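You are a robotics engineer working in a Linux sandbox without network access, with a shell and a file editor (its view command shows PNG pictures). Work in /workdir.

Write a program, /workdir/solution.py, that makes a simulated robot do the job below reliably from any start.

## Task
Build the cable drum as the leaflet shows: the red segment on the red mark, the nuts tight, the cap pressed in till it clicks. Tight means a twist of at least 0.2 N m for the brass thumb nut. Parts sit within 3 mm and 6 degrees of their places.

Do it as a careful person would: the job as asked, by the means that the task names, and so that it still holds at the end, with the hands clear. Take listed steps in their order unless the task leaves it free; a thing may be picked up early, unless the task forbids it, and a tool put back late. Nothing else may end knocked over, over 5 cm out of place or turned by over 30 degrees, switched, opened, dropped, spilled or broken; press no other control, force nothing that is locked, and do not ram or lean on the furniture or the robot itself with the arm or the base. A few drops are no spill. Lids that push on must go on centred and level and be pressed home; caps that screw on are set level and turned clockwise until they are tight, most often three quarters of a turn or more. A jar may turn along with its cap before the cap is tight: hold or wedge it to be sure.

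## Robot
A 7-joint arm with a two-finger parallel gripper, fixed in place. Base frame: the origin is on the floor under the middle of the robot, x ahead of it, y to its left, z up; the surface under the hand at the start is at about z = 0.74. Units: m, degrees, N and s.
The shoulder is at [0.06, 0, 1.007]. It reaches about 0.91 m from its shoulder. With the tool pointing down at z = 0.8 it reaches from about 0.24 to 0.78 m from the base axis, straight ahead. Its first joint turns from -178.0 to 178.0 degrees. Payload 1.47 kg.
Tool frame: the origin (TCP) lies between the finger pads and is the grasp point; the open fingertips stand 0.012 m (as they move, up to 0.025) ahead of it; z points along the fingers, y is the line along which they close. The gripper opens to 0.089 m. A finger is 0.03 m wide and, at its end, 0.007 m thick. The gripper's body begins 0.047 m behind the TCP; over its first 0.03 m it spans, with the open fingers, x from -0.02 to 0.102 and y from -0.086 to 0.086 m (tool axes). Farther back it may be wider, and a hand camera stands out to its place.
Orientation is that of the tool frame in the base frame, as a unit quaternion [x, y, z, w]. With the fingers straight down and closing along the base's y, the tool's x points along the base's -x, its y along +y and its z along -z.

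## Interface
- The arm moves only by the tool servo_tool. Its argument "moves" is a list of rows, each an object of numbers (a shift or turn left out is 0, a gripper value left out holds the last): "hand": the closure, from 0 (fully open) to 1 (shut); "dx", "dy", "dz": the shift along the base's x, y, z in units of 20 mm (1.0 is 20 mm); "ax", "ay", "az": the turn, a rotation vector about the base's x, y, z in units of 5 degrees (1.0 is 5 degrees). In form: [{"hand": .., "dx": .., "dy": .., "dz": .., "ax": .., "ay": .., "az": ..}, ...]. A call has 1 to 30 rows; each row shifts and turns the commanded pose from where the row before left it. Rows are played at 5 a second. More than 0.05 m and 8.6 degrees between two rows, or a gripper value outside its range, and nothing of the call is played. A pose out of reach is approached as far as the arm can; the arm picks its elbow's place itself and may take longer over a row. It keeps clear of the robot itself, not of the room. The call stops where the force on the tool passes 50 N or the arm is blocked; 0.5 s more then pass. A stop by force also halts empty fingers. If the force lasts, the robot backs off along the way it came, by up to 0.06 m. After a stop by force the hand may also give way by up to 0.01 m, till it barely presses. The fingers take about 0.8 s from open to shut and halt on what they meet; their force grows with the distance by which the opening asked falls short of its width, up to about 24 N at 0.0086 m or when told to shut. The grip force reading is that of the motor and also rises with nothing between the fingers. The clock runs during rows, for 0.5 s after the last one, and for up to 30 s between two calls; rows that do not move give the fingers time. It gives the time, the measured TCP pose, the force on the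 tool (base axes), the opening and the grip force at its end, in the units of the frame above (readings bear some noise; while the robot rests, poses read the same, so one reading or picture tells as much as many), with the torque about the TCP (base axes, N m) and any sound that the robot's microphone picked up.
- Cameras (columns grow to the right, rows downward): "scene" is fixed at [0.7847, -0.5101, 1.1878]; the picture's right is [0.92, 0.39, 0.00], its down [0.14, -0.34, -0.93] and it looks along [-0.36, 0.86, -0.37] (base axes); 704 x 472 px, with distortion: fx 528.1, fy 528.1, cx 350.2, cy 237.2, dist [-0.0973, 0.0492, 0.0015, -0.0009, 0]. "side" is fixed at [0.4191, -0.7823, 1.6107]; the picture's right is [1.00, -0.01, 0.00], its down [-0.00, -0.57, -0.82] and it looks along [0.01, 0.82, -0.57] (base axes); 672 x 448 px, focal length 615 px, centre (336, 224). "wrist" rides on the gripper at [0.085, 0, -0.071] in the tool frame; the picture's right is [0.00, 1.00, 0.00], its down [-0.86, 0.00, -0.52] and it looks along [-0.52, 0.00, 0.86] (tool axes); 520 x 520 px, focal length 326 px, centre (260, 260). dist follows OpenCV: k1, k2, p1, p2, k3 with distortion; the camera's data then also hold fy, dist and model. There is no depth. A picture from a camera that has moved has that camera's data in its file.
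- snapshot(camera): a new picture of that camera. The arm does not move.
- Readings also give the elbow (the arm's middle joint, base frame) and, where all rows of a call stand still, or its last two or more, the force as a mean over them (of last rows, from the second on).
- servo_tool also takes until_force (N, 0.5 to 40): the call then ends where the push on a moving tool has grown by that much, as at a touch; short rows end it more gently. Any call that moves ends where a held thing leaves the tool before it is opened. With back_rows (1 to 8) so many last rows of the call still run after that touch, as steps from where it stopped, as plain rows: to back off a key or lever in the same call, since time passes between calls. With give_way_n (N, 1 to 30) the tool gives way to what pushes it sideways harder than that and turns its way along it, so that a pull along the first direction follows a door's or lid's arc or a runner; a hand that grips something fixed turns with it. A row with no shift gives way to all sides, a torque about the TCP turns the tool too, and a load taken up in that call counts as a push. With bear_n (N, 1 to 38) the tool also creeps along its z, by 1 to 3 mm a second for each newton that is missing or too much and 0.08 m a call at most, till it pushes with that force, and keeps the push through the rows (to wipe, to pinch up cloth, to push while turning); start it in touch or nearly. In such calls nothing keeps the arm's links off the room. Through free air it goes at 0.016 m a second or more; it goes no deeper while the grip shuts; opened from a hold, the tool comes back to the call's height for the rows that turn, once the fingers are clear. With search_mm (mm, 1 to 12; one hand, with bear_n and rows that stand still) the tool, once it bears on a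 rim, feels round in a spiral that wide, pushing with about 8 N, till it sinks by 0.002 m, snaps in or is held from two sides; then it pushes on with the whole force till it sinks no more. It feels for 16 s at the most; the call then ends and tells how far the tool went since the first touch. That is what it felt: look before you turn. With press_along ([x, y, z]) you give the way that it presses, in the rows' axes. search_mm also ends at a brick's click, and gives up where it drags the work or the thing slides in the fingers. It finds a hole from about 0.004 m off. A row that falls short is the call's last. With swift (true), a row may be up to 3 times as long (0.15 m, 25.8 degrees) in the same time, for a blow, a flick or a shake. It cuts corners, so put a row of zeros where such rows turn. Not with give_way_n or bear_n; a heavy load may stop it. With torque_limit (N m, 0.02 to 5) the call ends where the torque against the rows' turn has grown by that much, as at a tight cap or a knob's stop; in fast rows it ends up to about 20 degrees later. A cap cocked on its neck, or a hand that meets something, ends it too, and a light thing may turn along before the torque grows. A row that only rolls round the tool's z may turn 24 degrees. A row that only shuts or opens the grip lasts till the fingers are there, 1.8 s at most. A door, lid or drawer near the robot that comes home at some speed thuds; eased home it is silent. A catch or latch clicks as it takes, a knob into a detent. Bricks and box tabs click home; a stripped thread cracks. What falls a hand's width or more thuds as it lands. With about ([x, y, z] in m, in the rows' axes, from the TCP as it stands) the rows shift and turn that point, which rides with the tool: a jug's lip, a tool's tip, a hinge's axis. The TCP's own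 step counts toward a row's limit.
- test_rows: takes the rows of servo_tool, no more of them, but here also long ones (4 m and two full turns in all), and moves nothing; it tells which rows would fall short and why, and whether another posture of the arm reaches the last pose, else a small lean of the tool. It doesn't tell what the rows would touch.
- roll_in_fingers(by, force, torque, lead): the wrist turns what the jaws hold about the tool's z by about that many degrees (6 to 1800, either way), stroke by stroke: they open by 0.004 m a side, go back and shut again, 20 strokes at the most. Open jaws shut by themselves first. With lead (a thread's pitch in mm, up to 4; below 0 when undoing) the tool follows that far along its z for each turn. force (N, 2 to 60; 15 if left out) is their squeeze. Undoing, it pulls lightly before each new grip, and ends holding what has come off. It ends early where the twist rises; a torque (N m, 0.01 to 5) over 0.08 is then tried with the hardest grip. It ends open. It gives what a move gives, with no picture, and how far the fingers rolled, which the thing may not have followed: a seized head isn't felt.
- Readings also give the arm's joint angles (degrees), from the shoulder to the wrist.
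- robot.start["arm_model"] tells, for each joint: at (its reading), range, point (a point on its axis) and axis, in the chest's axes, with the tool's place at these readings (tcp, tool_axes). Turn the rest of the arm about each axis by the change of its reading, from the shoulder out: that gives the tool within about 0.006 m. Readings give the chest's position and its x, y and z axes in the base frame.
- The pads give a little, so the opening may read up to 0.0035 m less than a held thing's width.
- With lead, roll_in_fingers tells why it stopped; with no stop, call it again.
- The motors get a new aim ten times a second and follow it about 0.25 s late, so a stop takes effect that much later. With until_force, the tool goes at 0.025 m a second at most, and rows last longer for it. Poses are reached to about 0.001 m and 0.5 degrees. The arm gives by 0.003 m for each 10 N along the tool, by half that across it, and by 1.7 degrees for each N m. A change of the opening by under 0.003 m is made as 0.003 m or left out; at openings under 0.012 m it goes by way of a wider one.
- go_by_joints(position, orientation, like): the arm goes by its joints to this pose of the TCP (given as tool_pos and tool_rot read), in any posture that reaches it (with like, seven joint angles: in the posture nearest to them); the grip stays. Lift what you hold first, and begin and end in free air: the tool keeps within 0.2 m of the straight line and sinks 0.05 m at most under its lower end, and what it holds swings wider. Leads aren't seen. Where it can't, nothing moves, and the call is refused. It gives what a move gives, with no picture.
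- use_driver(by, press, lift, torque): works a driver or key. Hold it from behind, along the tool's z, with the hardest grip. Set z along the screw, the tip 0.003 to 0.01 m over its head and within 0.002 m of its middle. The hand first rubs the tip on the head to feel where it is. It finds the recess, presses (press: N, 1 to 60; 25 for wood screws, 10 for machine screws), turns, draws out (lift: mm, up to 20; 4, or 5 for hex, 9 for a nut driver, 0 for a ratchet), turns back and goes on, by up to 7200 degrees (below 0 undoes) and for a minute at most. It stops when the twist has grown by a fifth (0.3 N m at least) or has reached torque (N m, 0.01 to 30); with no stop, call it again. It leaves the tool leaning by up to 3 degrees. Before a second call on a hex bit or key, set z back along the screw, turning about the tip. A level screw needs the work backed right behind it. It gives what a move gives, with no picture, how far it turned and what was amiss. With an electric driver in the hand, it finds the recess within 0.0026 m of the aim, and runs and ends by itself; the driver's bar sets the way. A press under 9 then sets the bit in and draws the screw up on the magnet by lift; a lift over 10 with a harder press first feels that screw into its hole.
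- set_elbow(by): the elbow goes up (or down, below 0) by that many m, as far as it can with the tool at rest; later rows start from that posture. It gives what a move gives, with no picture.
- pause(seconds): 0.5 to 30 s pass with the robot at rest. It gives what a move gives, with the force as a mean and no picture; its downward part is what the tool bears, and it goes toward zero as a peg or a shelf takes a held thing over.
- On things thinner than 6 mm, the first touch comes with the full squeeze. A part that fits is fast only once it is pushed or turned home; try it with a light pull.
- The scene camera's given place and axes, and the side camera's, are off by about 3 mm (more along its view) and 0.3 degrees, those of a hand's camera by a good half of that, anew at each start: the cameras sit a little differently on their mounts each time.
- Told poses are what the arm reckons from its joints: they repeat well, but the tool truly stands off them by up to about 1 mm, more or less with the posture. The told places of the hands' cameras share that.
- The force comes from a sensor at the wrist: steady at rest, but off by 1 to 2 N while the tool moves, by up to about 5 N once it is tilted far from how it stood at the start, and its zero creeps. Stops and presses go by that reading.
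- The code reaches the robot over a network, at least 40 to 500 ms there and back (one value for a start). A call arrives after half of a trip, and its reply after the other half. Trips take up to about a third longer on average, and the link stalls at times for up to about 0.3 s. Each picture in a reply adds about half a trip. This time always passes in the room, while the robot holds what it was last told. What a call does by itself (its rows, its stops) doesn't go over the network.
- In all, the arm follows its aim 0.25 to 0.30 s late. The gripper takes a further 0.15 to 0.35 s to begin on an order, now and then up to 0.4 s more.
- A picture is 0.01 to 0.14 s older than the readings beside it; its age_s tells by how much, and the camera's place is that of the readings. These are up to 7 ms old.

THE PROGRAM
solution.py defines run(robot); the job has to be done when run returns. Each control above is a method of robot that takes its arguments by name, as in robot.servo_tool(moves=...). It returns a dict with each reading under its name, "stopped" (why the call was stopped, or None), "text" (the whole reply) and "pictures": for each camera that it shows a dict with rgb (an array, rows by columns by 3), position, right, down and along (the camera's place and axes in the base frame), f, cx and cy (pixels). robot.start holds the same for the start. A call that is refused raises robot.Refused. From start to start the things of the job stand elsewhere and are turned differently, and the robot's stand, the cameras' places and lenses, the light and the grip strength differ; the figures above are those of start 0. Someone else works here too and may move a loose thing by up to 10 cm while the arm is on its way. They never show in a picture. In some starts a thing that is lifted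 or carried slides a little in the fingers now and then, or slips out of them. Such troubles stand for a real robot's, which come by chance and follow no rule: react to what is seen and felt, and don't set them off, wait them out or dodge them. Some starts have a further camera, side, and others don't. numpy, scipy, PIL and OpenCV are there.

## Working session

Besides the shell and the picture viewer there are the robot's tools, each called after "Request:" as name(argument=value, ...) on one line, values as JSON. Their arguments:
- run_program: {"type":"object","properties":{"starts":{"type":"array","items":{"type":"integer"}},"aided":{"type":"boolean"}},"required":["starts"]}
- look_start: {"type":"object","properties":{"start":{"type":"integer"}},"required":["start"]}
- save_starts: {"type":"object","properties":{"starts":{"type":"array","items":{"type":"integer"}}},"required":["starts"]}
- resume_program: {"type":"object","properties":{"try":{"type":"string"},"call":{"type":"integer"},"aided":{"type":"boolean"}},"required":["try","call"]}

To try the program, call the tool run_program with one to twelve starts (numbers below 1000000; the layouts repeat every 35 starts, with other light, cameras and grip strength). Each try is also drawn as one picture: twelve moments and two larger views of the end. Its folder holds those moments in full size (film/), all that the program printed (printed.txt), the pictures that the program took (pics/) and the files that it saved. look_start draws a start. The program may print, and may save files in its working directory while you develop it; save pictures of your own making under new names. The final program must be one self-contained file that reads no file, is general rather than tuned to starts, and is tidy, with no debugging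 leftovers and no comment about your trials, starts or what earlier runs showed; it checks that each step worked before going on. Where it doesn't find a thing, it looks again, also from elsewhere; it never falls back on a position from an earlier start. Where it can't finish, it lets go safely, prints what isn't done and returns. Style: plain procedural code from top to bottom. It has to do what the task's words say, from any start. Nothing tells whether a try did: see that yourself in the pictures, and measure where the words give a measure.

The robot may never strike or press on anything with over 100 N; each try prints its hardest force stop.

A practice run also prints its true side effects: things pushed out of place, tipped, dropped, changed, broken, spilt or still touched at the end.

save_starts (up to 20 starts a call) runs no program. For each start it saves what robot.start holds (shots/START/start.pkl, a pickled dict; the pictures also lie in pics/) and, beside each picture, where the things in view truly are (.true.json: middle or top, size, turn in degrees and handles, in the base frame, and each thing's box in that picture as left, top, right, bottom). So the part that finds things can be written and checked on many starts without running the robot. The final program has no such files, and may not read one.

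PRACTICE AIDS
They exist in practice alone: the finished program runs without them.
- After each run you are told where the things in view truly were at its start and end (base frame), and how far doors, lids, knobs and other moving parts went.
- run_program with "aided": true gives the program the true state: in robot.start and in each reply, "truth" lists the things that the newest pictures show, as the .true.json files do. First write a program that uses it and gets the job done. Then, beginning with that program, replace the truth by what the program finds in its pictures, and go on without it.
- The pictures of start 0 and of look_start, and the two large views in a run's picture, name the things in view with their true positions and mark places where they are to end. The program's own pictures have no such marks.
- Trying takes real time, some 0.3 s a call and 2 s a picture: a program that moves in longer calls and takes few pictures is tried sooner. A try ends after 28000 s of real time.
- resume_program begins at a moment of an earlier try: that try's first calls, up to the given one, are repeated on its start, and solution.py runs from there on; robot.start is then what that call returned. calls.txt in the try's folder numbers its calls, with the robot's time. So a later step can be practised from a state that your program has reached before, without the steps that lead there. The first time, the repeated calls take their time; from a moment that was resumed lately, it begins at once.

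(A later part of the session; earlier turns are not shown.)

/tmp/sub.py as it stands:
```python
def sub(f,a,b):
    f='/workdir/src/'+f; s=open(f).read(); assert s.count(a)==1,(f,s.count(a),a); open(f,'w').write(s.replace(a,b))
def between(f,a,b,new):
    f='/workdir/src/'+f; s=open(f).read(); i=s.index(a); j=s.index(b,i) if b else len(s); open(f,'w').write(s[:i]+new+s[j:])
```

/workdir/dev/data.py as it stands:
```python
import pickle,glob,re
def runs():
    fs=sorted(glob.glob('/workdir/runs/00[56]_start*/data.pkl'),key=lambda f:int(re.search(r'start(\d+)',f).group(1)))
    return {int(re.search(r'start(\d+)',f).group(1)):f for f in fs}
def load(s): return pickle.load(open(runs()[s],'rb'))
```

```bash
cd /workdir && cat src/40_seeing.py src/50_finding.py
```

```text
# ---------------------------------------------------------------- pictures

def camera_pose(picture):
    axes = Rotation.from_matrix(np.c_[picture["right"], picture["down"], picture["along"]]).as_matrix()
    return pose(picture["position"], axes)


def stress_colour(levels):
    """Scales up colour against brightness, so that outlines count for more than shadows and highlights."""
    return 3 * levels - 2 * levels.mean(-1, keepdims=True)


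def make_view(job, picture):
    """A picture made ready for measuring: its camera, the hand in it, and maps of its edges and colours."""
    image, centre = picture["rgb"].astype(np.float32), np.array([picture["cx"], picture["cy"]]) - 0.5
    if picture.get("dist") is not None:
        matrix = np.array([[picture["f"], 0, centre[0]], [0, picture.get("fy", picture["f"]), centre[1]], [0, 0, 1]])
        square = matrix.copy()
        square[1, 1] = picture["f"]
        image = cv2.undistort(image, matrix, np.array(picture["dist"], float), None, square)
    levels = stress_colour(np.log(cv2.GaussianBlur(image, (0, 0), 0.9) + 20))
    dx, dy = (cv2.Sobel(levels, cv2.CV_32F, *order, scale=0.125) for order in ((1, 0), (0, 1)))
    power = (dx * dx + dy * dy).mean(2)
    grain = np.dstack([(dx * dx - dy * dy).mean(2), 2 * (dx * dy).mean(2)]) / (power + 0.04 ** 2)[..., None]
    smooth = cv2.GaussianBlur(image, (0, 0), 1)
    tool = tool_pose(job)
    return {"image": image, "grain": grain, "glare": np.clip((smooth.max(2) - 235) / 15, 0, 1), "tints": {},
            "chroma": np.log(smooth[..., ::2] + 4) - np.log(smooth[..., 1:2] + 4), "focal": picture["f"], "centre": centre,
            "told": camera_pose(picture), "camera": camera_pose(picture) @ job["mount"],
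            "tool": tool, "hand": placed(finger_solids(job["reading"]["opening"]) + HAND_BODY[:1], tool)}


def take_view(job):
    reply = job["robot"].snapshot(camera="wrist"); view = make_view(job, reply["pictures"]["wrist"]); keep_view(job, reply, view); return view  #D
    return make_view(job, job["robot"].snapshot(camera="wrist")["pictures"]["wrist"])


def project(view, points):
    """The pixels at which a view shows points."""
    local = (points - view["camera"][:3, 3]) @ view["camera"][:3, :3]
    return local[..., :2] / np.maximum(local[..., 2:], 1e-3) * view["focal"] + view["centre"]


def sample(image, pixels):
    """Values of an image at a two-dimensional array of pixels; zero outside it."""
    return cv2.remap(image, pixels.astype(np.float32), None, cv2.INTER_LINEAR)


def in_sight(view, points, blockers):
    """Which points lie in the picture with neither the hand nor any of the solids before them."""
    pixels, eye = project(view, points), view["camera"][:3, 3]
    inside = (pixels > 4).all(1) & (pixels < np.array(view["image"].shape[1::-1]) - 5).all(1)
    inside[inside] = ~hidden(points[inside], eye, view["hand"], 0.0012) & ~hidden(points[inside], eye, blockers, -0.001)
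    return inside


def silhouettes(view, point_sets):
    """A mask of the picture that covers the convex hull of each set of points."""
    mask = np.zeros(view["image"].shape[:2], np.uint8)
    for points in point_sets:
        cv2.fillConvexPoly(mask, cv2.convexHull(np.clip(project(view, points), -2000, 2000).astype(np.int32)), 1)
    return mask


def tint(job, view, kind):
    """How much each pixel has the colour of a kind of part, judged against the colour of the wood."""
    hue = HUES[kind]
    if hue not in view["tints"]:
        red, blue = np.moveaxis(view["chroma"] - job["wood"], -1, 0)
        off = (np.degrees(np.arctan2(blue, red)) - hue + 180) % 360 - 180
        match = np.clip(np.hypot(red, blue) / 0.1 - 0.6, 0, 1) * np.exp(-(off / 32) ** 4)
        if hue == HUES["white"]:
            discs = [solid for solid in obstacles(job) if solid[0] == "disc" and solid[1][0] > 0.099]
            on_disc = silhouettes(view, [skin(solid, 0.02) for solid in discs])
            match *= np.where(on_disc, np.clip(view["image"].mean(2) / job["wood level"] * 2.5 - 1.9, 0, 1), 1)
        view["tints"][hue] = np.maximum(match, 0.7 * view["glare"]).astype(np.float32)
    return view["tints"][hue]


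def measure_wood(job, views):
    """Takes the colour and the brightness of the board as the standard for this light."""
    spots, values = apply(job["kit"], np.mgrid[-0.37:0.37:0.005, -0.16:0.1:0.005, 0:1].reshape(3, -1).T), []
    for view in views:
        columns, rows = project(view, spots[in_sight(view, spots, obstacles(job))]).astype(int).T
        values.append(np.c_[view["chroma"][rows, columns], view["image"][rows, columns].mean(1)])
    *job["wood"], job["wood level"] = np.median(np.vstack(values), 0)


def edge_agreement(view, grain, points, tangents):
    """How well the picture shows edges that run along the tangents at the points."""
    pixels = project(view, points)
    x, y = np.moveaxis(project(view, points + tangents * 1e-4) - pixels, -1, 0)
    found = sample(grain, pixels)
    return (found[..., 0] * (y * y - x * x) - found[..., 1] * 2 * x * y) / (x * x + y * y + 1e-9)


# ---------------------------------------------------------------- fitting models to pictures

def seen_edges(view, shape, frame, blockers):
    """Points and tangents, in the base frame, of a model's edges that a view can show."""
    points, tangents = outline(shape, frame, view["camera"][:3, 3])
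    points, tangents = apply(frame, points), tangents @ frame[:3, :3].T
    keep = in_sight(view, points, blockers)
    return points[keep], tangents[keep]


def match_edges(view, shape, frame, blockers, reach):
    """For each edge sample in sight: its miss in pixels, a weight, the point, and the miss's gradient in space."""
    points, tangents = seen_edges(view, shape, frame, blockers)
    if not len(points):
        return np.zeros(0), np.zeros(0), points, points
    pixels = project(view, points)
    along = project(view, points + tangents * 1e-4) - pixels
    along /= norm(along, axis=1, keepdims=True) + 1e-12
    normals, steps = along[:, ::-1] * [1, -1], np.arange(-reach - 1.5, reach + 1.6, 0.5)
    across = steps[:, None] * normals[:, None]
    profile = sum(sample(view["image"], (pixels + side * along)[:, None] + across) for side in (-1, 0, 1)) / 3
    slope = profile[:, 4:] + profile[:, 3:-1] - profile[:, 1:-3] - profile[:, :-4]
    slope = np.sqrt((stress_colour(slope / (profile.mean(1, keepdims=True) + 30)) ** 2).mean(2))
    middle, steps, rows = slope[:, 1:-1], steps[3:-3], np.arange(len(points))
    peaks = middle * ((middle >= slope[:, :-2]) & (middle > slope[:, 2:]))
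    best = (np.minimum(peaks, 0.5 + 0.1 * peaks) * np.exp(-0.5 * (steps / reach) ** 2)).argmax(1)
    before, top, after = (slope[rows, best + k] for k in range(3))
    misses = steps[best] + np.clip(0.25 * (before - after) / np.minimum(before - 2 * top + after, -1e-6), -0.5, 0.5)
    gradients = np.stack([((project(view, points + axis * 1e-5) - pixels) * normals).sum(1) for axis in (X, Y, Z)], 1) / 1e-5
    return misses, np.clip(peaks[rows, best] / 0.3 - 0.15, 0, 1), points, gradients


def robust_step(misses, weights, rates, stiffness, pull, reach):
    """The step that best explains the misses, held by springs toward a given step."""
    step = np.zeros(rates.shape[1])
    for scale in (reach, reach / 2, reach / 3, reach / 4):
        trust = weights / (1 + ((misses - rates @ step) / scale) ** 2)
        step = np.linalg.solve(rates.T @ (rates * trust[:, None]) + stiffness, rates.T @ (trust * misses) + stiffness @ pull)
    return step


def fit(views, shape, frame, blockers, reaches, slack, axes=np.eye(3)):
    """Moves a model's pose onto the edges in the views; slack is how far it may be off along and about the axes."""
    guess, springs = frame, np.kron(np.eye(2), axes) * 2 / slack
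    for reach in reaches:
        matches = [match_edges(view, shape, frame, blockers, reach) for view in views]
        misses, weights, points, gradients = map(np.concatenate, zip(*matches))
        rates = np.c_[gradients, np.cross(points - frame[:3, 3], gradients)]
        frame = nudged(frame, robust_step(misses, weights, rates, springs @ springs.T, difference(guess, frame), reach))
    return frame


def edge_quality(views, shape, frame, blockers):
    """The share of a model's edges in sight that the views confirm."""
    total, count = 0, 20
    for view in views:
        points, tangents = seen_edges(view, shape, frame, blockers)
        if len(points):
            total += edge_agreement(view, view["grain"], points[:, None], tangents[:, None]).sum()
            count += len(points)
    return total / count


def calibrate(job, views):
    """Finds the hub's pose and the way the wrist camera sits on its mount from views of the hub."""
    stiffness = np.diag(4 / np.square([0.02, 0.02, 0.01, 2e-5, 2e-5, 0.1] + [0.004] * 3 + [0.01] * 3 + [0.0001] * 3 * len(views)))
    offsets = np.zeros((len(views), 3))
    for reach in (12, 9, 7, 5, 4, 3, 2, 2):
        blocks = []
        for index, view in enumerate(views):
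            view["camera"] = camera = shifted(view["told"] @ job["mount"], offsets[index])
            misses, weights, points, gradients = match_edges(view, HUB, job["kit"], [], reach)
            by_kit = np.c_[gradients, np.cross(points - job["kit"][:3, 3], gradients)]
            by_mount = np.c_[-gradients @ camera[:3, :3], np.cross(gradients, points - camera[:3, 3]) @ camera[:3, :3]]
            blocks.append(np.c_[misses, weights, by_kit, by_mount, np.kron(np.eye(len(views))[index], -gradients)])
        table, pull = np.vstack(blocks), np.r_[np.zeros(6), difference(np.eye(4), job["mount"]), -offsets.ravel()]
        step = robust_step(table[:, 0], table[:, 1], table[:, 2:], stiffness, pull, reach)
        job["kit"], job["mount"] = nudged(job["kit"], step[:6]), job["mount"] @ nudged(np.eye(4), step[6:12])
        offsets += step[12:].reshape(-1, 3)
    quality = edge_quality(views, HUB, job["kit"], [])
    for view in views:
        view["camera"] = view["told"] @ job["mount"]
    return quality


# ---------------------------------------------------------------- looking

LOOKING = [tool_rotation(heading, tilt) for heading in range(0, 360, 15) for tilt in (-10, 0, 12, 25, 38, 50, 60)]


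def viewpoint(job, target, away, wish, heading=None, without=None):
    """A free pose whose camera sees the target from a distance, as nearly as can be from the wished direction."""
    sight = job["camera_on_tool"][:3, :3] @ unit((0, -0.1, 1))
    tools = []
    for rotation, extra in itertools.product(LOOKING, (1, 1.25)):
        tools.append(pose(target - rotation @ (sight * away * extra + job["camera_on_tool"][:3, 3]), rotation))
    tools, now = np.array(tools), tool_pose(job)
    heading = now[:3, 0] if heading is None else heading
    cost = np.array([angle_between(-tool[:3, :3] @ sight, wish) / 12 + angle_between(tool[:3, 0], heading) / 90
                     for tool in tools])
    cost += np.tile([0, 1], len(LOOKING)) + strain(*solve_arm(job, tools)[:2]) + shunning(job, tools)
    spheres, solids = moving_spheres(job) + [0, 0, 0, 0.008], obstacles(job)
    blockers = obstacles(job, without)
    for index in np.argsort(cost)[:80]:
        eye = (tools[index] @ job["camera_on_tool"])[:3, 3]
        if np.isfinite(cost[index] + rate_poses(job, tools[[index]], spheres, solids)[0]):
            if without is None or not hidden(target[None], eye, blockers, -0.004)[0]:
                return tools[index]
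    return None


def look(job, target, away, wish=Z, heading=None, without=None):
    """Goes to look at a point; gives a list of the one view, or an empty list if it cannot be had."""
    goal = viewpoint(job, target, away, wish, heading, without)
    return [take_view(job)] if goal is not None and travel(job, goal) else []


# ---------------------------------------------------------------- finding parts

GOOD_FIT, FAIR_FIT, POOR_FIT = 0.55, 0.35, 0.2
AT_REST, LEANING = (0.004, 0.004, 0.0003, 0.003, 0.003, 0.3), (0.003, 0.003, 0.001, 0.15, 0.15, 0.3)
LIKELY_LEANS = {"sleeve": (35, 81), "nut": (14, 90), "pin": (14, 81), "cap": (14, 90)}
LIFTS = (0, 0.012, 0.024)
CELL = 0.003
CELLS = np.mgrid[-0.6:0.6:CELL, -0.215:0.29:CELL, 0:1][..., 0].transpose(1, 2, 0)
SQUARE = np.mgrid[-1:1:19j, -1:1:19j, 0:1].reshape(3, -1).T


def template(view, kind, frame, blockers=None):
    """What a part at a pose should show, as a patch of edge grain and colour, with the pixel of its corner."""
    shape = MODELS[kind]
    points, tangents = outline(shape, frame, view["camera"][:3, 3])
    points, tangents = apply(frame, points), tangents @ frame[:3, :3].T
    pixels = np.clip(project(view, points), -200, 700)
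    seen = np.ones(len(points), bool) if blockers is None else in_sight(view, points, blockers)
    corner = np.floor(pixels.min(0)).astype(int) - 8
    patch = np.zeros((*np.ceil(pixels.max(0) - corner).astype(int)[::-1] + 9, 3), np.float32)
    x, y = (project(view, points + tangents * 1e-4) - pixels)[seen].T
    grain = np.c_[y * y - x * x, -2 * x * y] / (x * x + y * y + 1e-9)[:, None] / max(seen.sum(), 0.7 * len(seen))
    columns, rows = np.round(pixels[seen] - corner).astype(int).T
    np.add.at(patch[..., :2], (rows, columns), 0.5 * grain)
    body = np.zeros(patch.shape[:2], np.uint8)
    for piece in shape["pieces"]:
        corners = np.clip(project(view, apply(frame, piece)), -200, 700) - corner
        cv2.fillConvexPoly(body, cv2.convexHull(np.round(corners * 8).astype(np.int32)), 1, shift=3)
    around = cv2.dilate(body, np.ones((7, 7), np.uint8)) - body
    patch[..., 2] = 0.5 * (body / (body.sum() + 1) - around / (around.sum() + 1))
    return patch, corner


def evidence(job, view, kind, blur=0.6):
    """The maps of a view that templates are laid on; for a loose sleeve, with the other pale things blanked out."""
    grain = cv2.GaussianBlur(view["grain"], (0, 0), blur) * (0.7 + 0.4 * blur)
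    maps = np.dstack([grain, tint(job, view, kind)]).astype(np.float32)
    if kind == "sleeve" and not job["held"]:
        pale = [apply(job["kit"], skin(LABEL, 1)), apply(job["leaflet"], LEAFLET["edges"][:, :3])]
        pale += [apply(part["pose"], piece) for part in job["parts"] if part["kind"] in SEGMENTS and not part["built"]
                 for piece in MODELS["white"]["pieces"]]
        maps[cv2.dilate(silhouettes(view, pale), np.ones((3, 3), np.uint8)) > 0] = 0
    return maps


def window(image, corner, size):
    """A part of an image, filled up with zeros beyond its borders."""
    return cv2.warpAffine(image, np.c_[np.eye(2), -corner], (int(size[1]), int(size[0])), flags=cv2.INTER_NEAREST)


def qualities(job, views, kind, frames, blockers):
    """How well the views bear out a part at each pose, by its edges and its colour, from 0 to about 1."""
    result = np.zeros(len(frames))
    for view in views:
        image = evidence(job, view, kind)
        for index, frame in enumerate(frames):
            patch, corner = template(view, kind, frame, blockers)
            result[index] += (window(image, corner, patch.shape) * patch).sum() / len(views)
    return result


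def rank_poses(job, views, kind, trials):
    """From trials of one rotation and many close places each, the best pose of each, the best first."""
    near, ranked = trials[0][1][0], []
    maps = [evidence(job, view, kind, min(0.0009 * view["focal"] / norm(near - view["camera"][:3, 3]), 2.5)) for view in views]
    for rotation, places in trials:
        middle, scores = places[len(places) // 2], 0
        for view, image in zip(views, maps):
            patch, corner = template(view, kind, pose(middle, rotation))
            shifts = project(view, places) - project(view, middle)
            margin = int(min(abs(shifts).max(), 100)) + 1
            response = cv2.matchTemplate(window(image, corner - margin, np.add(patch.shape, 2 * margin)), patch, cv2.TM_CCORR)
            scores += sample(response, shifts[:, None] + margin)[:, 0]
        ranked.append((scores.max(), pose(places[scores.argmax()], rotation)))
    return [frame for _, frame in sorted(ranked, key=lambda entry: -entry[0])]


def ground_height(job, points):
    """The height of the table, the board, the pin's block or the disc that lies under each point."""
    discs = [solid for solid in obstacles(job) if solid[0] == "disc" and solid[1][0] > 0.039 and solid[2] < 0.02]
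    heights = np.full(points.shape[:-1], job["kit"][2, 3] + TABLE_TOP)
    for shape, size, height, frame in placed([BOARD, PIN_BLOCK], job["kit"]) + discs:
        x, y = np.moveaxis((points[..., :2] - frame[:2, 3]) @ frame[:2, :2], -1, 0)
        inside = (flat_distance(shape, size, x, y) < -0.0015) & ((size != PIN_BLOCK[1]) | (np.hypot(x, y) > 0.005))
        heights = np.where(inside, np.maximum(heights, frame[2, 3] + height), heights)
    return heights


def resting_trials(job, kind, near, rotations, lift):
    """For each rotation, the places around a point where the part would lie on the ground, or that much above it."""
    floor = ground_height(job, np.mgrid[-0.1:0.1:201j, -0.1:0.1:201j, 0:1][..., 0].T + near).astype(np.float32)
    trials = []
    for rotation in rotations:
        hull, places = MODELS[kind]["edges"][::3, :3] @ rotation.T, SQUARE * 0.012 + near
        places[:, 2] = lift + (sample(floor, ((places - near)[:, None, :2] + hull[:, :2] + 0.1) / 0.001) - hull[:, 2]).max(1)
        trials.append((rotation, places))
    return trials


def attitudes(kind, bearing):
    """The ways a part may lie; for a segment, those whose length runs near a bearing."""
    if kind in SEGMENTS:
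        tilts = [np.eye(3), *(about(X, angle) for angle in (-90, -25, 25, 90)), about(Y, -14), about(Y, 14)]
        return [about(Z, bearing + half + step) @ tilt for half in (0, 180) for step in range(-18, 19, 6) for tilt in tilts]
    rings = ((0, 1), (25, 8), (52, 18), (70, 20), (90, 24), (110, 20), (130, 14), (155, 8), (180, 1))
    return leanings(rings[:5] if kind == "sleeve" else rings)


def search_part(job, views, kind, guess, blockers, lifts=(0,)):
    """Tries a part in many ways around a guessed pose and fits the best; gives (quality, pose)."""
    shape, best = MODELS[kind], (0, guess)
    wobbles = [np.eye(3)] + [about(polar(1, bearing), 9) for bearing in range(0, 360, 60)]
    for lift in lifts:
        ranked = rank_poses(job, views, kind, resting_trials(job, kind, guess[:3, 3], attitudes(kind, bearing_of(guess)), lift))
        level = [frame for frame in ranked if abs(frame[2, 2]) > 0.999][:2]
        level += [frame for frame in ranked if abs(frame[2, 2]) < 0.001][:2]
        fits = [fit(views, shape, frame, blockers, (5, 3, 2, 2), LEANING if lift else AT_REST) for frame in level]
        finer = [wobble @ frame[:3, :3] for frame in ranked[:6] for wobble in wobbles]
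        for frame in rank_poses(job, views, kind, resting_trials(job, kind, ranked[0][:3, 3], finer, lift))[:5] + [guess]:
            frame = fit(views, shape, frame, blockers, (6, 4, 3, 2, 2), LEANING)
            least, most = LIKELY_LEANS.get(kind, (0, 90))
            if lift or not level or least <= np.degrees(np.arccos(min(abs(frame[2, 2]), 1))) <= most:
                fits.append(frame)
        scores = qualities(job, views, kind, fits, blockers) - 0.03 * (np.arange(len(fits)) >= len(level)) - 0.05 * (lift > 0)
        if scores.max() > best[0]:
            best = (scores.max(), fits[scores.argmax()])
        if best[0] > GOOD_FIT:
            break
    return best


def overlaps(job, kind, frame, without=None):
    """Whether a part at this pose would share its room with the leaflet, the hub or another part."""
    solids = [solid for solid in obstacles(job, without) if solid[0] != "box" and solid[1][0] > 0.007]
    inner = apply(frame, np.array([piece.mean(0) for piece in MODELS[kind]["pieces"]]))
    across, back, _ = apply(inverse(job["leaflet"]), inner).T
    in_leaflet = (abs(across) < 0.21) & (back > (-0.006 if kind in SEGMENTS else 0.005))
    return in_leaflet.any() or any(distance(solid, inner).min() < 0.002 for solid in solids)


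def colour_map(job, views, kind):
    """For each cell of the table, how much the views agree that something of a part's colour stands on it."""
    cells = apply(job["kit"], CELLS).reshape(-1, 3)
    cells[:, 2] = ground_height(job, cells)
    table, solids, grey, result = placed([TABLE], job["kit"])[0], obstacles(job), HUES[kind] == HUES["white"], 0
    alike = placed([LABEL], job["kit"]) + placed(LEAFLET["solids"], job["leaflet"])
    alike += [solid for solid in solids if grey and solid[0] != "box" and 0.007 < solid[1][0] < 0.099]
    for height in (0.008, 0.016, 0.024, 0.038):
        total, count = np.zeros(len(cells)), np.full(len(cells), 0.3)
        for view in views:
            eye, points = view["camera"][:3, 3], cells + Z * height
            behind = points + (points - eye) * (height / (eye[2] - points[:, 2:]))
            seen = in_sight(view, points, solids)
            seen[seen] = ~hidden(behind[seen], eye, alike, 0.002)
            if grey:
                seen[seen] = distance(table, behind[seen] * [1, 1, 0] + Z * table[3][2, 3]) < 0
            total[seen] += ndimage.map_coordinates(tint(job, view, kind), project(view, points[seen]).T[::-1], order=1)
            count[seen] += 1
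        result = np.maximum(result, total / count)
    return result.reshape(CELLS.shape[:2]).astype(np.float32)


def likeliest_spot(kind, colours):
    """How well a colour map shows a part's footprint at best, with that cell and bearing."""
    x, y = np.mgrid[-18:19, -18:19] * CELL
    best = (0, None, None)
    for bearing in range(0, 180, 15) if kind in SEGMENTS else (0,):
        if kind in SEGMENTS:
            along, across = (x * vector[0] + y * vector[1] for vector in (polar(1, bearing), polar(1, bearing + 90)))
            footprint = (abs(along) < 0.041) & (abs(across) < 0.014)
        else:
            footprint = np.hypot(x, y) < MODELS[kind]["solids"][-1][1][0]
        response = cv2.filter2D(colours, -1, (footprint / footprint.sum()).astype(np.float32))
        if response.max() > best[0]:
            best = (response.max(), CELLS[np.unravel_index(response.argmax(), response.shape)], bearing)
    return best


def views_of(views, point, blockers):
    """The few views that show a point best."""
    around = point + 0.008 * np.array([X, -X, Y, -Y])
    showing = [view for view in views if in_sight(view, around, blockers).mean() > 0.7]
    return sorted(showing, key=lambda view: norm(point - view["camera"][:3, 3]))[:3]


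def candidates(job, views, kind, lifts):
    """Fits of a missing part at the likeliest spots of the table, as (quality, kind, pose)."""
    colours, found, blockers = colour_map(job, views, kind), [], obstacles(job)
    for _ in range(missing(job, kind) + 7):
        strength, cell, bearing = likeliest_spot(kind, colours)
        if strength < 0.12 or sum(entry[0] > GOOD_FIT for entry in found) >= missing(job, kind):
            break
        colours[norm(CELLS - cell, axis=2) < 0.016] = 0
        guess = job["kit"] @ pose(cell, about(Z, bearing))
        guess[2, 3] = ground_height(job, guess[:3, 3]) + 0.02
        showing = views_of(views, guess[:3, 3] + Z * 0.012, blockers)
        if not showing:
            continue
        score, frame = search_part(job, showing, kind, guess, blockers, lifts)
        score -= 0.1 * sum(kind == other and norm(frame[:3, 3] - place) < 0.02 for other, place in job["decoys"])
        log("   seed", kind, round(strength, 2), mm(cell), [v.get("n") for v in showing], round(score, 2))  #D
        new = all(norm((frame - entry[2])[:3, 3]) > 0.012 for entry in found)
        if score > POOR_FIT and new and not overlaps(job, kind, frame):
            found.append((score, kind, frame))
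            for solid in placed(MODELS[kind]["solids"], frame):
                colours[distance(solid, apply(job["kit"], CELLS) * [1, 1, 0] + Z * frame[2, 3]) < 0.006] = 0
    return found


def missing(job, kind):
    """How many parts of a kind are not yet found."""
    return COUNTS[kind] - sum(part["kind"] == kind for part in job["parts"])


def find_parts(job, views, least, lifts=(0,)):
    """Adds what the views show of the missing parts to the known ones, the best fits first."""
    for kinds in (SEGMENTS, ("cap",), ("nut", "pin"), ("sleeve",)):
        found = [entry for kind in kinds if missing(job, kind) for entry in candidates(job, views, kind, lifts)]
        for score, kind, frame in sorted(found, key=lambda entry: -entry[0]):
            if score > least and missing(job, kind) and not overlaps(job, kind, frame):
                job["parts"].append({"kind": kind, "pose": frame, "built": False, "tries": 0})
                log("  found", kind, round(score, 2), where(job, frame), off(kind, frame))  #D


def forget(job, part):
    job["parts"] = [other for other in job["parts"] if other is not part]


def doubt(job, part):
    """Takes a find for mistaken, so that the next search prefers another spot."""
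    job["decoys"].append((part["kind"], part["pose"][:3, 3]))
    forget(job, part)


def forget_moved(job, views):
    """Drops the loose parts that the views should show and do not."""
    for part in [part for part in job["parts"] if not part["built"] and part["kind"] != "cheek"]:
        kind, frame, blockers = part["kind"], part["pose"], obstacles(job, part)
        body = apply(frame, np.vstack(MODELS[kind]["pieces"]) * 0.7 + Z * 0.001)
        close = [view for view in views if norm((view["camera"] - frame)[:3, 3]) < 0.33]
        showing = [view for view in close if in_sight(view, body, blockers).mean() > 0.8]
        if showing:
            refitted = fit(showing, MODELS[kind], frame, blockers, (3, 2), AT_REST)
            score = qualities(job, showing, kind, [frame, refitted], blockers).max()
            if score < (0.12 if kind == "sleeve" else 0.3):
                log("  gone", kind, round(score, 2), where(job, frame), [v["n"] for v in showing])  #D
                forget(job, part)


NEAR_SPOTS = [(-0.2, 0.03), (-0.36, 0.07), (-0.42, -0.07), (-0.3, -0.08), (-0.38, -0.2), (-0.25, -0.2), (-0.12, -0.2),
              (0.01, -0.2), (0.14, -0.2), (0.27, -0.19), (0.4, -0.17)]
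FAR_SPOTS = [(0.5, -0.1), (0.45, 0.08), (0.3, 0.03), (0.13, 0.04), (0.05, -0.05), (-0.05, 0.03), (-0.13, -0.06), (-0.3, 0.17),
             (-0.47, 0.15), (-0.5, 0), (-0.48, -0.17)]


def survey(job, spots, height):
    """Views from above of spots of the bench, each round from another side."""
    set_hand(job, OPEN)
    wish = Z + polar(0.35, 140 * job["rounds"]) * (job["rounds"] > 0)
    return [view for spot in spots for view in look(job, apply(job["kit"], (*spot, 0)), height, wish, job["kit"][:3, 1])]


def all_missing(job):
    return sum(missing(job, kind) for kind in COUNTS)


def take_stock(job):
    """Looks over the bench, and farther and closer as long as parts are missing."""
    views = []
    for spots, height, least, lifts in ((NEAR_SPOTS, 0.25, 0.42, (0,)), (FAR_SPOTS, 0.26, POOR_FIT, LIFTS)):
        views += survey(job, spots, height)
        forget_moved(job, views)
        find_parts(job, views, least, lifts)
        if not all_missing(job):
            break
    job["unfound"], job["rounds"] = all_missing(job), job["rounds"] + 1


def keep_track(job, views):
    """Checks the known parts against new views, and searches for those that have been moved or have fallen."""
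    forget_moved(job, views)
    if all_missing(job) > job["unfound"]:
        find_parts(job, views, 0.5, (0, 0.012))
    if all_missing(job) > job["unfound"]:
        take_stock(job)
```

```bash
cd /workdir && cat dev/r.py dev/v.py dev/f.py dev/final.sh dev/build.sh dev/sub.py; grep -v "      call" runs/028_start124/log.txt | cut -c1-200 | tail -60
```

```text
#!/usr/bin/env python3
# r.py NNN [start ...]: the notable lines of the logs of a run
import sys,glob,re,os
for d in sorted(glob.glob(f'/workdir/runs/{sys.argv[1]}_start*'),key=lambda d:int(d.split('start')[-1])):
    s=d.split('start')[-1]
    if sys.argv[2:] and s not in sys.argv[2:]: continue
    L=open(d+'/log.txt').read().split('\n'); pr=open(d+'/printed.txt').read().strip() if os.path.exists(d+'/printed.txt') else ''
    print('==',s,pr[-300:] if 'Traceback' in pr else pr[:90],'t',L[-2].split()[0]); step=''; k=0; seen=set(); out=[]
    for l in L:
        w=l.split()
        if len(w)<2: continue
        if w[1]=='STEP': k+=1; step=f'{k}:{w[2]}'; seen=set(); continue
        if w[1] in('seed',): continue
        again=w[1] in seen and w[1] in('inspect','lowered'); seen.add(w[1])
        if (again or ('TRUTH' in l and w[1] in('inspect','grip') and 'cheek' not in step and max(abs(float(x)) for x in l.split('TRUTH [')[1].split(']')[0].split())>3.5) or w[1] in('gone','DROPPED','slid','travel','carry','blocked','aside') or 'plan None' in l or (w[1]=='found' and k) or ('thud' in l or 'crack' in l)
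            or (w[1]=='call' and 'stopped' in l and 'touch' not in l and 'torque grew' not in l) or w[1]=='drum' or (w[1]=='twist' and float(w[2])<.22)):
            out.append(step+' '+re.sub(r'np.float64|\s+',' ',l)[:190])
    n=int(os.environ.get('N',14)); print('\n'.join(out[:n]+([f'... {len(out)-n} more'] if len(out)>n else [])))
#!/usr/bin/env python3
# v.py run n n n ... [-s size] [-c cols] [-z]: saved wrist views with the believed parts drawn (-z: zoom on the TCP)
exec(open('/workdir/dev/lib.py').read())
A=sys.argv[2:]; size=380; cols=4; zoom='-z' in A; raw='-r' in A; A=[a for a in A if a not in('-z','-r')]
if '-s' in A: i=A.index('-s'); size=int(A[i+1]); del A[i:i+2]
if '-c' in A: i=A.index('-c'); cols=int(A[i+1]); del A[i:i+2]
ims=[]; run=sys.argv[1]; S=saved(run)
for a in A:
    if '_' in a: S=saved(a); continue
    job,v=revive(S[int(a)-1]); k=size/(260 if zoom else 520); o=np.array([130,190]) if zoom else np.zeros(2)
    im=cv2.warpAffine(v['image'][...,::-1].astype(np.uint8),np.c_[np.eye(2)*k,-o*k+(k-1)/2],(size,size),flags=cv2.INTER_CUBIC)
    for p in [] if raw else job['parts']:
        fr=v['tool']@job['grip'] if p is job['held'] else p['pose']
        for q in ((project(v,seen_edges(v,MODELS[p['kind']],fr,obstacles(job,p))[0])-o+.5)*k-.5).round().astype(int):
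            if (q>=0).all() and (q<size).all(): im[q[1],q[0]]=(255,0,255) if p is job['held'] else (0,255,0)
    cv2.putText(im,a,(3,16),0,.6,(0,255,255),2); ims.append(im)
sheet(ims,min(cols,len(ims)))
import sys,glob,re,numpy as np
for d in sorted(glob.glob(f'/workdir/runs/{sys.argv[1]}_start*')):
    L=open(d+'/log.txt').read().split('\n')
    F=[np.hypot(*eval(l.split(' F ')[1].split(']')[0]+']')[:2]) for l in L if 'torque_limit' in l]
    print(d.split('start')[-1],'side max %.0f mean %.1f n %d'%(max(F,default=0),np.mean(F) if F else 0,len(F)),[l.split()[2]+'/'+l.split()[3] for l in L if ' twist ' in l])
#!/bin/bash
# final.sh: builds solution.py without the debugging lines
cd /workdir; cat $(ls src/*.py | grep -v 01_debug) | grep -v '#D$' > solution.py; python3 -m py_compile solution.py
python3 dev/unused.py solution.py
#!/bin/bash
# build.sh [extra.py]: concatenates src/*.py (and an experiment whose run() overrides) into solution.py
cd /workdir; cat src/*.py $@ > solution.py; python3 -m py_compile solution.py
def sub(f,a,b):
    f='/workdir/src/'+f+('' if f.endswith('.py') else '.py'); s=open(f).read(); assert s.count(a)==1,(f,s.count(a),a); open(f,'w').write(s.replace(a,b))
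def between(f,a,b,new):
    f='/workdir/src/'+f+('' if f.endswith('.py') else '.py'); s=open(f).read(); i=s.index(a); j=s.index(b,i) if b else len(s); open(f,'w').write(s[:i]+new+s[j:])
1524    seed white 0.52 [57.0 94.0 0.0] [252] 0.21
1524    seed white 0.48 [168.0 100.0 0.0] [252, 251] 0.3
1524    seed white 0.46 [-129.0 106.0 0.0] [254, 238, 256] 0.24
1524   found white 0.21 [70.8 99.8 51.9] tilt 83 yaw -176 TRUTH [-44.6 -42.3 -1.9] tilt 0 vs 83
1565  inspect white [260, 261] 0.35 [116.9 117.1 7.3] tilt 90 yaw 0 moved [44.8 -20.4 -44.6] TRUTH [-89.4 -21.2 42.8] tilt 0 vs 90
1565    seed white 0.3 [90.0 106.0 0.0] [261, 260] 0.35
1565    seed white 0.28 [33.0 106.0 0.0] [260, 261] 0.3
1565    seed white 0.23 [147.0 103.0 0.0] [261, 260] 0.32
1565    seed white 0.21 [-21.0 106.0 0.0] [260, 261] 0.31
1565    seed white 0.21 [174.0 61.0 0.0] [261, 260] 0.22
1565    seed white 0.19 [90.0 106.0 0.0] [261, 260] 0.35
1565    seed white 0.19 [90.0 106.0 0.0] [261, 260] 0.35
1565    seed white 0.19 [90.0 106.0 0.0] [261, 260] 0.35
1624    seed white 0.29 [-138.0 103.0 0.0] [262] 0.02
1624    seed white 0.24 [396.0 -80.0 0.0] [272] 0.19
1624    seed white 0.23 [423.0 -107.0 0.0] [272] 0.08
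1624    seed white 0.22 [-204.0 112.0 0.0] [262] 0.36
1624    seed white 0.22 [-264.0 118.0 0.0] [263, 262] 0.19
1624    seed white 0.19 [333.0 -179.0 0.0] [271, 272] 0.29
1624    seed white 0.19 [-138.0 103.0 0.0] [262] 0.02
1624    seed white 0.19 [-138.0 103.0 0.0] [262] 0.02
1667    seed white 0.46 [-138.0 109.0 0.0] [262, 280, 278] 0.18
1667    seed white 0.4 [138.0 103.0 0.0] [276, 277, 275] 0.28
1667    seed white 0.38 [81.0 103.0 0.0] [276, 277] 0.33
1667    seed white 0.37 [264.0 37.0 0.0] [275] 0.1
1667    seed white 0.37 [-75.0 94.0 0.0] [278, 279, 277] 0.21
1667    seed white 0.35 [291.0 43.0 0.0] [275] 0.15
1667    seed white 0.31 [204.0 31.0 0.0] [276, 275] 0.08
1728    seed white 0.39 [-186.0 106.0 0.0] [284] 0.41
1728    seed white 0.32 [-396.0 -80.0 0.0] [288, 287, 286] 0.13
1728    seed white 0.29 [-240.0 115.0 0.0] [284, 285] 0.13
1728    seed white 0.27 [-132.0 106.0 0.0] [284] 0.13
1728    seed white 0.26 [-396.0 -134.0 0.0] [288, 287, 286] 0.11
1728    seed white 0.25 [-396.0 -26.0 0.0] [287, 286, 285] 0.15
1728    seed white 0.22 [-186.0 112.0 0.0] [284] 0.41
1728    seed white 0.2 [273.0 -86.0 0.0] [293] 0.22
1779    seed white 0.62 [-168.0 112.0 0.0] [284, 302, 285] -0.15
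1779    seed white 0.5 [-114.0 106.0 0.0] [300, 284, 301] 0.4
1779    seed white 0.45 [-222.0 115.0 0.0] [284, 302] 0.27
1779    seed white 0.44 [84.0 103.0 0.0] [298, 299, 300] 0.31
1779    seed white 0.4 [27.0 103.0 0.0] [298, 300] 0.3
1779    seed white 0.39 [-168.0 112.0 0.0] [284, 302, 285] -0.15
1779    seed white 0.39 [-168.0 112.0 0.0] [284, 302, 285] -0.15
1779    seed white 0.39 [-168.0 112.0 0.0] [284, 302, 285] -0.15
1854    seed white 0.53 [-159.0 103.0 0.0] [306] 0.33
1854    seed white 0.48 [-102.0 100.0 0.0] [306] 0.33
1854    seed white 0.35 [-159.0 103.0 0.0] [306] 0.33
1854    seed white 0.35 [-159.0 103.0 0.0] [306] 0.33
1854    seed white 0.35 [-159.0 103.0 0.0] [306] 0.33
1854    seed white 0.35 [-159.0 103.0 0.0] [306] 0.33
1854    seed white 0.35 [-159.0 103.0 0.0] [306] 0.33
1854    seed white 0.35 [-159.0 103.0 0.0] [306] 0.33
1895    seed white 0.67 [-132.0 91.0 0.0] [306, 322, 323] -0.13
1895    seed white 0.6 [138.0 100.0 0.0] [320, 319, 321] 0.25
1895    seed white 0.57 [72.0 91.0 0.0] [320, 322, 321] 0.09
1895    seed white 0.57 [-78.0 91.0 0.0] [322, 306, 323] 0.28
1895    seed white 0.55 [-174.0 106.0 0.0] [306, 324, 322] 0.3
1895    seed white 0.49 [195.0 91.0 0.0] [320, 319, 321] 0.28
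1895    seed white 0.45 [18.0 91.0 0.0] [322, 320] 0.3
1895    seed white 0.41 [138.0 91.0 0.0] [320, 321, 319] 0.25
```

```bash
cd /workdir && grep -v "seed" runs/028_start124/log.txt | awk '/DROPPED/{c++} c<1{print} c==1&&n++<5{print}' | tail -22 | cut -c1-220; echo ======; grep -v "seed\|      call" runs/028_start123/log.txt | cut -c1-200 | tail -75
```

```text
468  plan (0.0, 'w24 t0 c0.0 g16', '[71.2 -41.1 67.0] tilt 180 yaw 60')
473  last look 68 0.76 [-0.1 0.3 0.1 | -0.0 -0.0 -0.0] 
478  gripped 0.0241 [-0.3 -0.2 0.4 | 0.4 0.0 -0.1] [0.1, 0.3, 0.7]
480  lifted [-153.4 -30.5 13.6] tilt 0 yaw -175 to [-153.9 -30.8 48.8] tilt 0 yaw -175
484   grip 69 0.42 [0.1 0.0 0.2 | -0.0 -0.1 0.1] TRUTH [-3.9 1.2 3.9] tilt 0 vs 0
484   slid 69 0.73 [-3.0 0.1 1.8 | -0.1 0.1 1.7] TRUTH [-1.0 1.1 2.1] tilt 0 vs 0
486   grip 70 0.73 [-0.3 0.2 -0.1 | -0.0 0.0 -0.0] 
491   lowered [0.0 -0.0 0.9 | 0.0 0.0 -0.1] [1.6, 0.0, 4.2]
494   seated [71] 0.75 [-0.3 0.3 0.1 | 0.0 -0.0 -0.1] 
494 STEP white 196
504  inspect white [72, 73] 0.55 [-347.7 -195.8 9.4] tilt 86 yaw 26 moved [-3.5 1.2 9.2] TRUTH [-1.6 1.1 -3.4] tilt 90 vs 86
504  plan None
504  aside plan (5.17, 'w24 t0 c1.3 g16', '[-204.0 13.0 21.7] tilt 40 yaw 105')
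528  last look 74 0.46 [-0.1 0.1 -0.7 | 0.0 0.0 0.0] TRUTH [-1.6 1.1 -3.4] tilt 90 vs 94
534  gripped 0.0241 [-0.3 0.1 1.0 | -0.3 0.1 -0.0] [0.1, -0.3, 0.7]
537       call 216   F [-0.6, -0.2, 0.5] {'stopped': 'row 7: the held thing left the tool', 'heard': 'thud'}
537  lifted [-347.9 -195.8 8.7] tilt 94 yaw -154 to [-348.0 -144.1 48.8] tilt 94 yaw -154
537  DROPPED [-348.9 -142.9 71.8] tilt 176 yaw -154
539       call 217   F [0.0, 0.1, 0.4] {'heard': 'thud'}
560       call 227 go_by_joints  F [-0.5, 0.2, -0.2] {}
576       call 237 go_by_joints  F [0.4, -0.3, 0.2] {}
718       call 302 go_by_joints  F [0.1, -0.5, -0.3] {}
======
379  plan (2.92, 'w24 t-7 c0.5 g16', '[70.0 43.2 66.9] tilt 173 yaw 120')
385  last look 55 0.75 [0.3 0.2 0.3 | 0.0 -0.0 -0.0] 
392  gripped 0.024 [0.3 -0.5 0.0 | -0.1 0.2 0.2] [-0.5, 0.3, 0.7]
393  lifted [-391.8 -5.4 10.7] tilt 14 yaw -176 to [-391.2 -4.6 45.6] tilt 14 yaw -176
400   grip 56 0.5 [1.1 0.7 1.0 | 0.0 0.0 -0.0] TRUTH [2.4 0.2 1.0] tilt 0 vs 1
400   slid 56 0.67 [2.2 0.5 0.6 | 0.4 -0.4 -0.1] 
406   lowered [0.4 0.8 0.8 | 0.2 -0.0 -0.2] [-1.6, -1.2, 5.0]
410   seated [57] 0.71 [-0.0 0.3 0.1 | -0.0 -0.0 0.1] 
410 STEP white 92
422  inspect white [58, 59] 0.75 [-192.7 -79.8 13.3] tilt 0 yaw 180 moved [0.3 -0.5 1.2] 
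422  plan (0.0, 'w24 t0 c0.0 g16', '[-71.2 41.1 67.0] tilt 180 yaw 60')
432  last look 60 0.75 [0.0 0.1 0.0 | 0.0 0.0 0.1] 
438  gripped 0.024 [0.0 0.3 -0.5 | -0.1 0.1 0.2] [-0.1, 0.4, 1.2]
439  lifted [-192.7 -79.8 13.3] tilt 0 yaw 180 to [-192.6 -80.3 48.5] tilt 0 yaw 180
444   grip 61 0.75 [0.8 -0.0 0.3 | -0.0 0.1 0.4] 
450   lowered [0.3 0.2 -0.0 | -0.1 -0.1 0.2] [-1.0, -1.1, 4.1]
454   seated [62] 0.73 [0.0 0.1 0.0 | -0.0 0.0 -0.2] 
454 STEP white 95
462  inspect white [63, 64] 0.74 [-155.1 -24.1 13.4] tilt 0 yaw 174 moved [-0.1 0.2 -0.9] 
462  plan (0.4, 'w24 t0 c0.0 g16', '[71.2 -41.1 67.0] tilt 180 yaw 60')
468  last look 65 0.75 [0.1 0.1 0.1 | 0.0 0.0 -0.1] 
474  gripped 0.024 [0.0 -0.2 0.3 | 0.2 0.1 -0.4] [-0.3, 0.8, 0.6]
476  lifted [-155.1 -23.9 13.4] tilt 0 yaw 174 to [-154.9 -23.7 49.0] tilt 0 yaw 174
480   grip 66 0.69 [0.2 0.0 -0.1 | -0.0 0.0 -0.0] 
485   lowered [0.4 0.6 0.3 | -0.1 -0.1 -0.2] [-1.6, -0.5, 4.4]
489   seated [67] 0.75 [0.0 0.3 0.1 | -0.0 0.0 -0.1] 
489 STEP white 97
499  inspect white [68, 69] 0.55 [-314.5 138.1 10.5] tilt 93 yaw 8 moved [0.0 -0.1 -0.2] TRUTH [-2.7 1.0 -3.1] tilt 90 vs 93
499  plan None
499  aside plan (12.05, 'w24 t15 c6.9 g15 tip[-10.   0.   0.]', '[-192.0 -47.0 21.7] tilt 40 yaw 85')
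509  last look 70 0.41 [0.0 0.2 -0.0 | 0.0 -0.0 -0.1] TRUTH [-2.7 1.0 -3.1] tilt 90 vs 87
515  gripped 0.0 [-0.3 -0.3 -0.1 | -0.1 0.2 -0.4] [-0.6, 0.4, 1.1]
527  inspect white [71, 72] 0.55 [-323.8 142.7 12.3] tilt 91 yaw -156 moved [-3.7 9.7 -0.3] TRUTH [3.4 -1.1 -4.9] tilt 90 vs 91
527  plan None
527  aside plan (14.01, 'w24 t0 c8.2 g16 tip[18.  0.  0.]', '[-192.0 -47.0 21.7] tilt 40 yaw 105')
534  last look 73 0.24 [0.0 -0.2 -0.3 | 0.0 -0.0 0.1] TRUTH [3.4 -1.1 -4.9] tilt 90 vs 89
543  inspect white [74, 75] 0.55 [-318.3 145.9 9.9] tilt 94 yaw 24 moved [6.2 -1.7 -2.4] TRUTH [-2.4 0.0 -2.5] tilt 90 vs 94
543  plan None
543  aside plan (12.77, 'w24 t-15 c8.5 g16 tip[-18.   0.   0.]', '[-192.0 -47.0 21.7] tilt 40 yaw 125')
572  last look 76 0.2 [0.2 -0.0 0.8 | -0.0 -0.0 0.5] TRUTH [-2.4 0.0 -2.5] tilt 90 vs 86
661   found white 0.39 [47.4 106.6 49.0] tilt 79 yaw -179 TRUTH [-54.3 14.0 2.4] tilt 0 vs 79
703  inspect white [99, 100] 0.36 [107.1 116.8 11.7] tilt 90 yaw -180 moved [49.3 -35.1 -37.3] TRUTH [-83.4 -25.7 39.7] tilt 0 vs 90
829   found white 0.4 [-320.7 144.9 -2.0] tilt 88 yaw 24 
868  inspect white [123, 124] 0.55 [-318.2 146.1 9.8] tilt 94 yaw 24 moved [2.6 -0.9 11.8] TRUTH [-2.6 -0.1 -2.3] tilt 90 vs 94
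868  plan None
868  aside plan (12.76, 'w24 t-15 c8.5 g16 tip[-18.   0.   0.]', '[-192.0 -47.0 21.7] tilt 40 yaw 125')
877  last look 125 0.2 [0.2 -0.0 0.9 | -0.0 -0.0 0.4] TRUTH [-2.6 -0.1 -2.3] tilt 90 vs 86
886  inspect white [126, 127] 0.57 [-317.4 145.3 10.2] tilt 94 yaw -157 moved [0.0 -1.1 0.4] TRUTH [-1.4 1.2 -3.0] tilt 90 vs 94
886  plan None
886  aside plan (15.71, 'w24 t15 c11.3 g12 tip[32.  0.  0.]', '[-192.0 -47.0 21.7] tilt 40 yaw 85')
894  last look 128 0.11 [0.0 0.1 0.1 | 0.0 -0.0 0.2] TRUTH [-1.4 1.2 -3.0] tilt 90 vs 86
903  inspect white [129, 130] 0.58 [-317.5 145.3 9.5] tilt 94 yaw -157 moved [-0.1 -0.0 -0.6] TRUTH [-1.4 1.2 -2.4] tilt 90 vs 94
903  plan None
903  aside plan (15.72, 'w24 t15 c11.3 g12 tip[32.  0.  0.]', '[-192.0 -47.0 21.7] tilt 40 yaw 85')
911  last look 131 0.11 [-0.2 0.0 0.1 | 0.0 -0.0 0.1] TRUTH [-1.4 1.2 -2.4] tilt 90 vs 86
921  inspect white [132, 133] 0.57 [-317.8 145.7 9.1] tilt 91 yaw -156 moved [0.0 0.5 -0.5] 
921  plan None
921  aside plan (15.41, 'w24 t-30 c10.3 g16 tip[-25.   0.   0.]', '[-192.0 -47.0 21.7] tilt 40 yaw 125')
930  last look 134 0.1 [-0.1 0.1 -0.6 | 0.0 -0.0 0.0] 
939  inspect white [135, 136] 0.56 [-317.6 145.7 8.7] tilt 90 yaw -156 moved [0.2 -0.1 -0.4] 
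939  plan None
939  aside plan (15.43, 'w24 t-30 c10.3 g16 tip[-25.   0.   0.]', '[-192.0 -47.0 21.7] tilt 40 yaw 125')
949  last look 137 0.08 [-0.1 0.1 -0.5 | 0.0 -0.0 0.1] 
957  inspect white [138, 139] 0.57 [-317.5 145.3 10.9] tilt 86 yaw 24 moved [-0.2 -0.4 2.2] TRUTH [-2.3 1.5 -3.5] tilt 90 vs 86
957  plan None
957  aside plan (14.14, 'w24 t-15 c9.9 g16 tip[-25.   0.   0.]', '[-192.0 -47.0 21.7] tilt 40 yaw 125')
967  last look 140 0.12 [0.3 0.3 0.6 | 0.0 -0.0 0.2] TRUTH [-2.3 1.5 -3.5] tilt 90 vs 94
976  inspect white [141, 142] 0.57 [-317.4 145.4 10.9] tilt 86 yaw 24 moved [0.1 -0.0 0.0] TRUTH [-2.4 1.5 -3.5] tilt 90 vs 86
976  plan None
976  aside plan (14.14, 'w24 t-15 c9.9 g16 tip[-25.   0.   0.]', '[-192.0 -47.0 21.7] tilt 40 yaw 125')
985  last look 143 0.12 [0.3 0.3 0.8 | 0.0 -0.0 0.1] TRUTH [-2.4 1.5 -3.5] tilt 90 vs 94
994  inspect white [144, 145] 0.57 [-317.4 145.5 10.9] tilt 86 yaw 24 moved [0.0 0.1 0.0] TRUTH [-2.4 1.4 -3.5] tilt 90 vs 86
994  plan None
994  aside plan (14.14, 'w24 t-15 c9.9 g16 tip[-25.   0.   0.]', '[-192.0 -47.0 21.7] tilt 40 yaw 125')
1004  last look 146 0.1 [0.2 0.3 0.7 | 0.0 -0.0 0.2] TRUTH [-2.4 1.4 -3.5] tilt 90 vs 94
```

```bash
cd /workdir && python3 dev/v.py 028_start123 68 69 70 71 72 73 76 128 -s 420 && grep -v "seed" runs/028_start123/log.txt | awk '$1>=499 && $1<=530' | cut -c1-200; cat dev/lib.py
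```

```text
499  inspect white [68, 69] 0.55 [-314.5 138.1 10.5] tilt 93 yaw 8 moved [0.0 -0.1 -0.2] TRUTH [-2.7 1.0 -3.1] tilt 90 vs 93
499  plan None
499  aside plan (12.05, 'w24 t15 c6.9 g15 tip[-10.   0.   0.]', '[-192.0 -47.0 21.7] tilt 40 yaw 85')
509  last look 70 0.41 [0.0 0.2 -0.0 | 0.0 -0.0 -0.1] TRUTH [-2.7 1.0 -3.1] tilt 90 vs 87
515  gripped 0.0 [-0.3 -0.3 -0.1 | -0.1 0.2 -0.4] [-0.6, 0.4, 1.1]
527  inspect white [71, 72] 0.55 [-323.8 142.7 12.3] tilt 91 yaw -156 moved [-3.7 9.7 -0.3] TRUTH [3.4 -1.1 -4.9] tilt 90 vs 91
527  plan None
527  aside plan (14.01, 'w24 t0 c8.2 g16 tip[18.  0.  0.]', '[-192.0 -47.0 21.7] tilt 40 yaw 105')
import glob,sys,os,pickle,time
sys.path.insert(0,'/workdir/dev')
for _f in sorted(glob.glob('/workdir/src/*.py')): exec(compile(open(_f).read(),_f,'exec'))
import data as DATA
np.set_printoptions(precision=3,suppress=True,linewidth=200)
B45=about(Z,-45)
KIND={'red rim segment':'red','white rim segment':'white','spacer sleeve':'sleeve','brass thumb nut':'nut','anchor pin':'pin','shaft cap':'cap','top drum cheek':'cheek'}
def things(t): return t['things'] if isinstance(t,dict) else t
def offline(s):
    "job and views from collected data"
    D=DATA.load(s); st=pickle.load(open(f'/workdir/shots/{s}/start.pkl','rb'))
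    job=dict(robot=None,reading=st,arm=arm_sizes(st),parts=[],held=None,mount=np.eye(4))
    job['camera_on_tool']=inverse(tool_pose(job))@camera_pose(st['pictures']['wrist'])
    from truth import truth
    ch=[t for t in truth(s) if t['name']=='top drum cheek'][0]
    job['kit']=pose(np.r_[ch['centre'][:2],.7533]-B45@[.255,0,0],B45)
    V=[]; job['leaflet']=job['kit']@LEAFLET_PLACE
    for d in D:
        job['reading']=d['reading']; v=make_view(job,d['pic']); v['tag']=d['tag']; v['truth']=things(d['truth']); V.append(v)
    return job,V,st
def draw(view,items,margin=25,size=300,blockers=[]):
    "crop around the models, edges drawn"
    P=[project(view,seen_edges(view,sh,fr,blockers)[0]) for sh,fr in items]
    c=project(view,np.array([fr[:3,3] for _,fr in items])); A=np.vstack(P+[c]); mid=(A.min(0)+A.max(0))/2; half=(A.max(0)-A.min(0)).max()/2+margin; k=size/(2*half)
    M=np.array([[k,0,size/2-k*mid[0]],[0,k,size/2-k*mid[1]]]); im=cv2.warpAffine(view['image'][...,::-1].astype(np.uint8),M,(size,size),flags=cv2.INTER_CUBIC)
    for p in np.vstack(P): 
        q=np.round(M@[*p,1]).astype(int)
        if (q>0).all() and (q<size-1).all(): im[q[1]-(size>250):q[1]+1,q[0]-(size>250):q[0]+1]=(0,255,0)
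    return im
def sheet(ims,cols,name='a'):
    ims=list(ims)
    while len(ims)%cols: ims.append(ims[0]*0)
    cv2.imwrite(f'/workdir/view/{name}.png',np.vstack([np.hstack(ims[k:k+cols]) for k in range(0,len(ims),cols)]))
def saved(run):
    "views of a try: list of (job,view,truth); index n-1"
    out=[]; f=open(glob.glob(f'/workdir/runs/{run}')[0]+'/views.pkl','rb')
    while True:
        try: out.append(pickle.load(f))
        except EOFError: return out
def revive(entry):
    p,job,truth=entry; job.setdefault('leaflet',job['kit']@LEAFLET_PLACE); job.setdefault('rounds',0); job.setdefault('shunned',[]); job.setdefault('amiss',[]); job.setdefault('clicked',False); job.setdefault('slipped',False); LOG['truth']=truth; p=dict(p); p['rgb']=cv2.imdecode(p['rgb'],1); v=make_view(job,p); v['n']=0; v['truth']=truth and things(truth); return job,v
```

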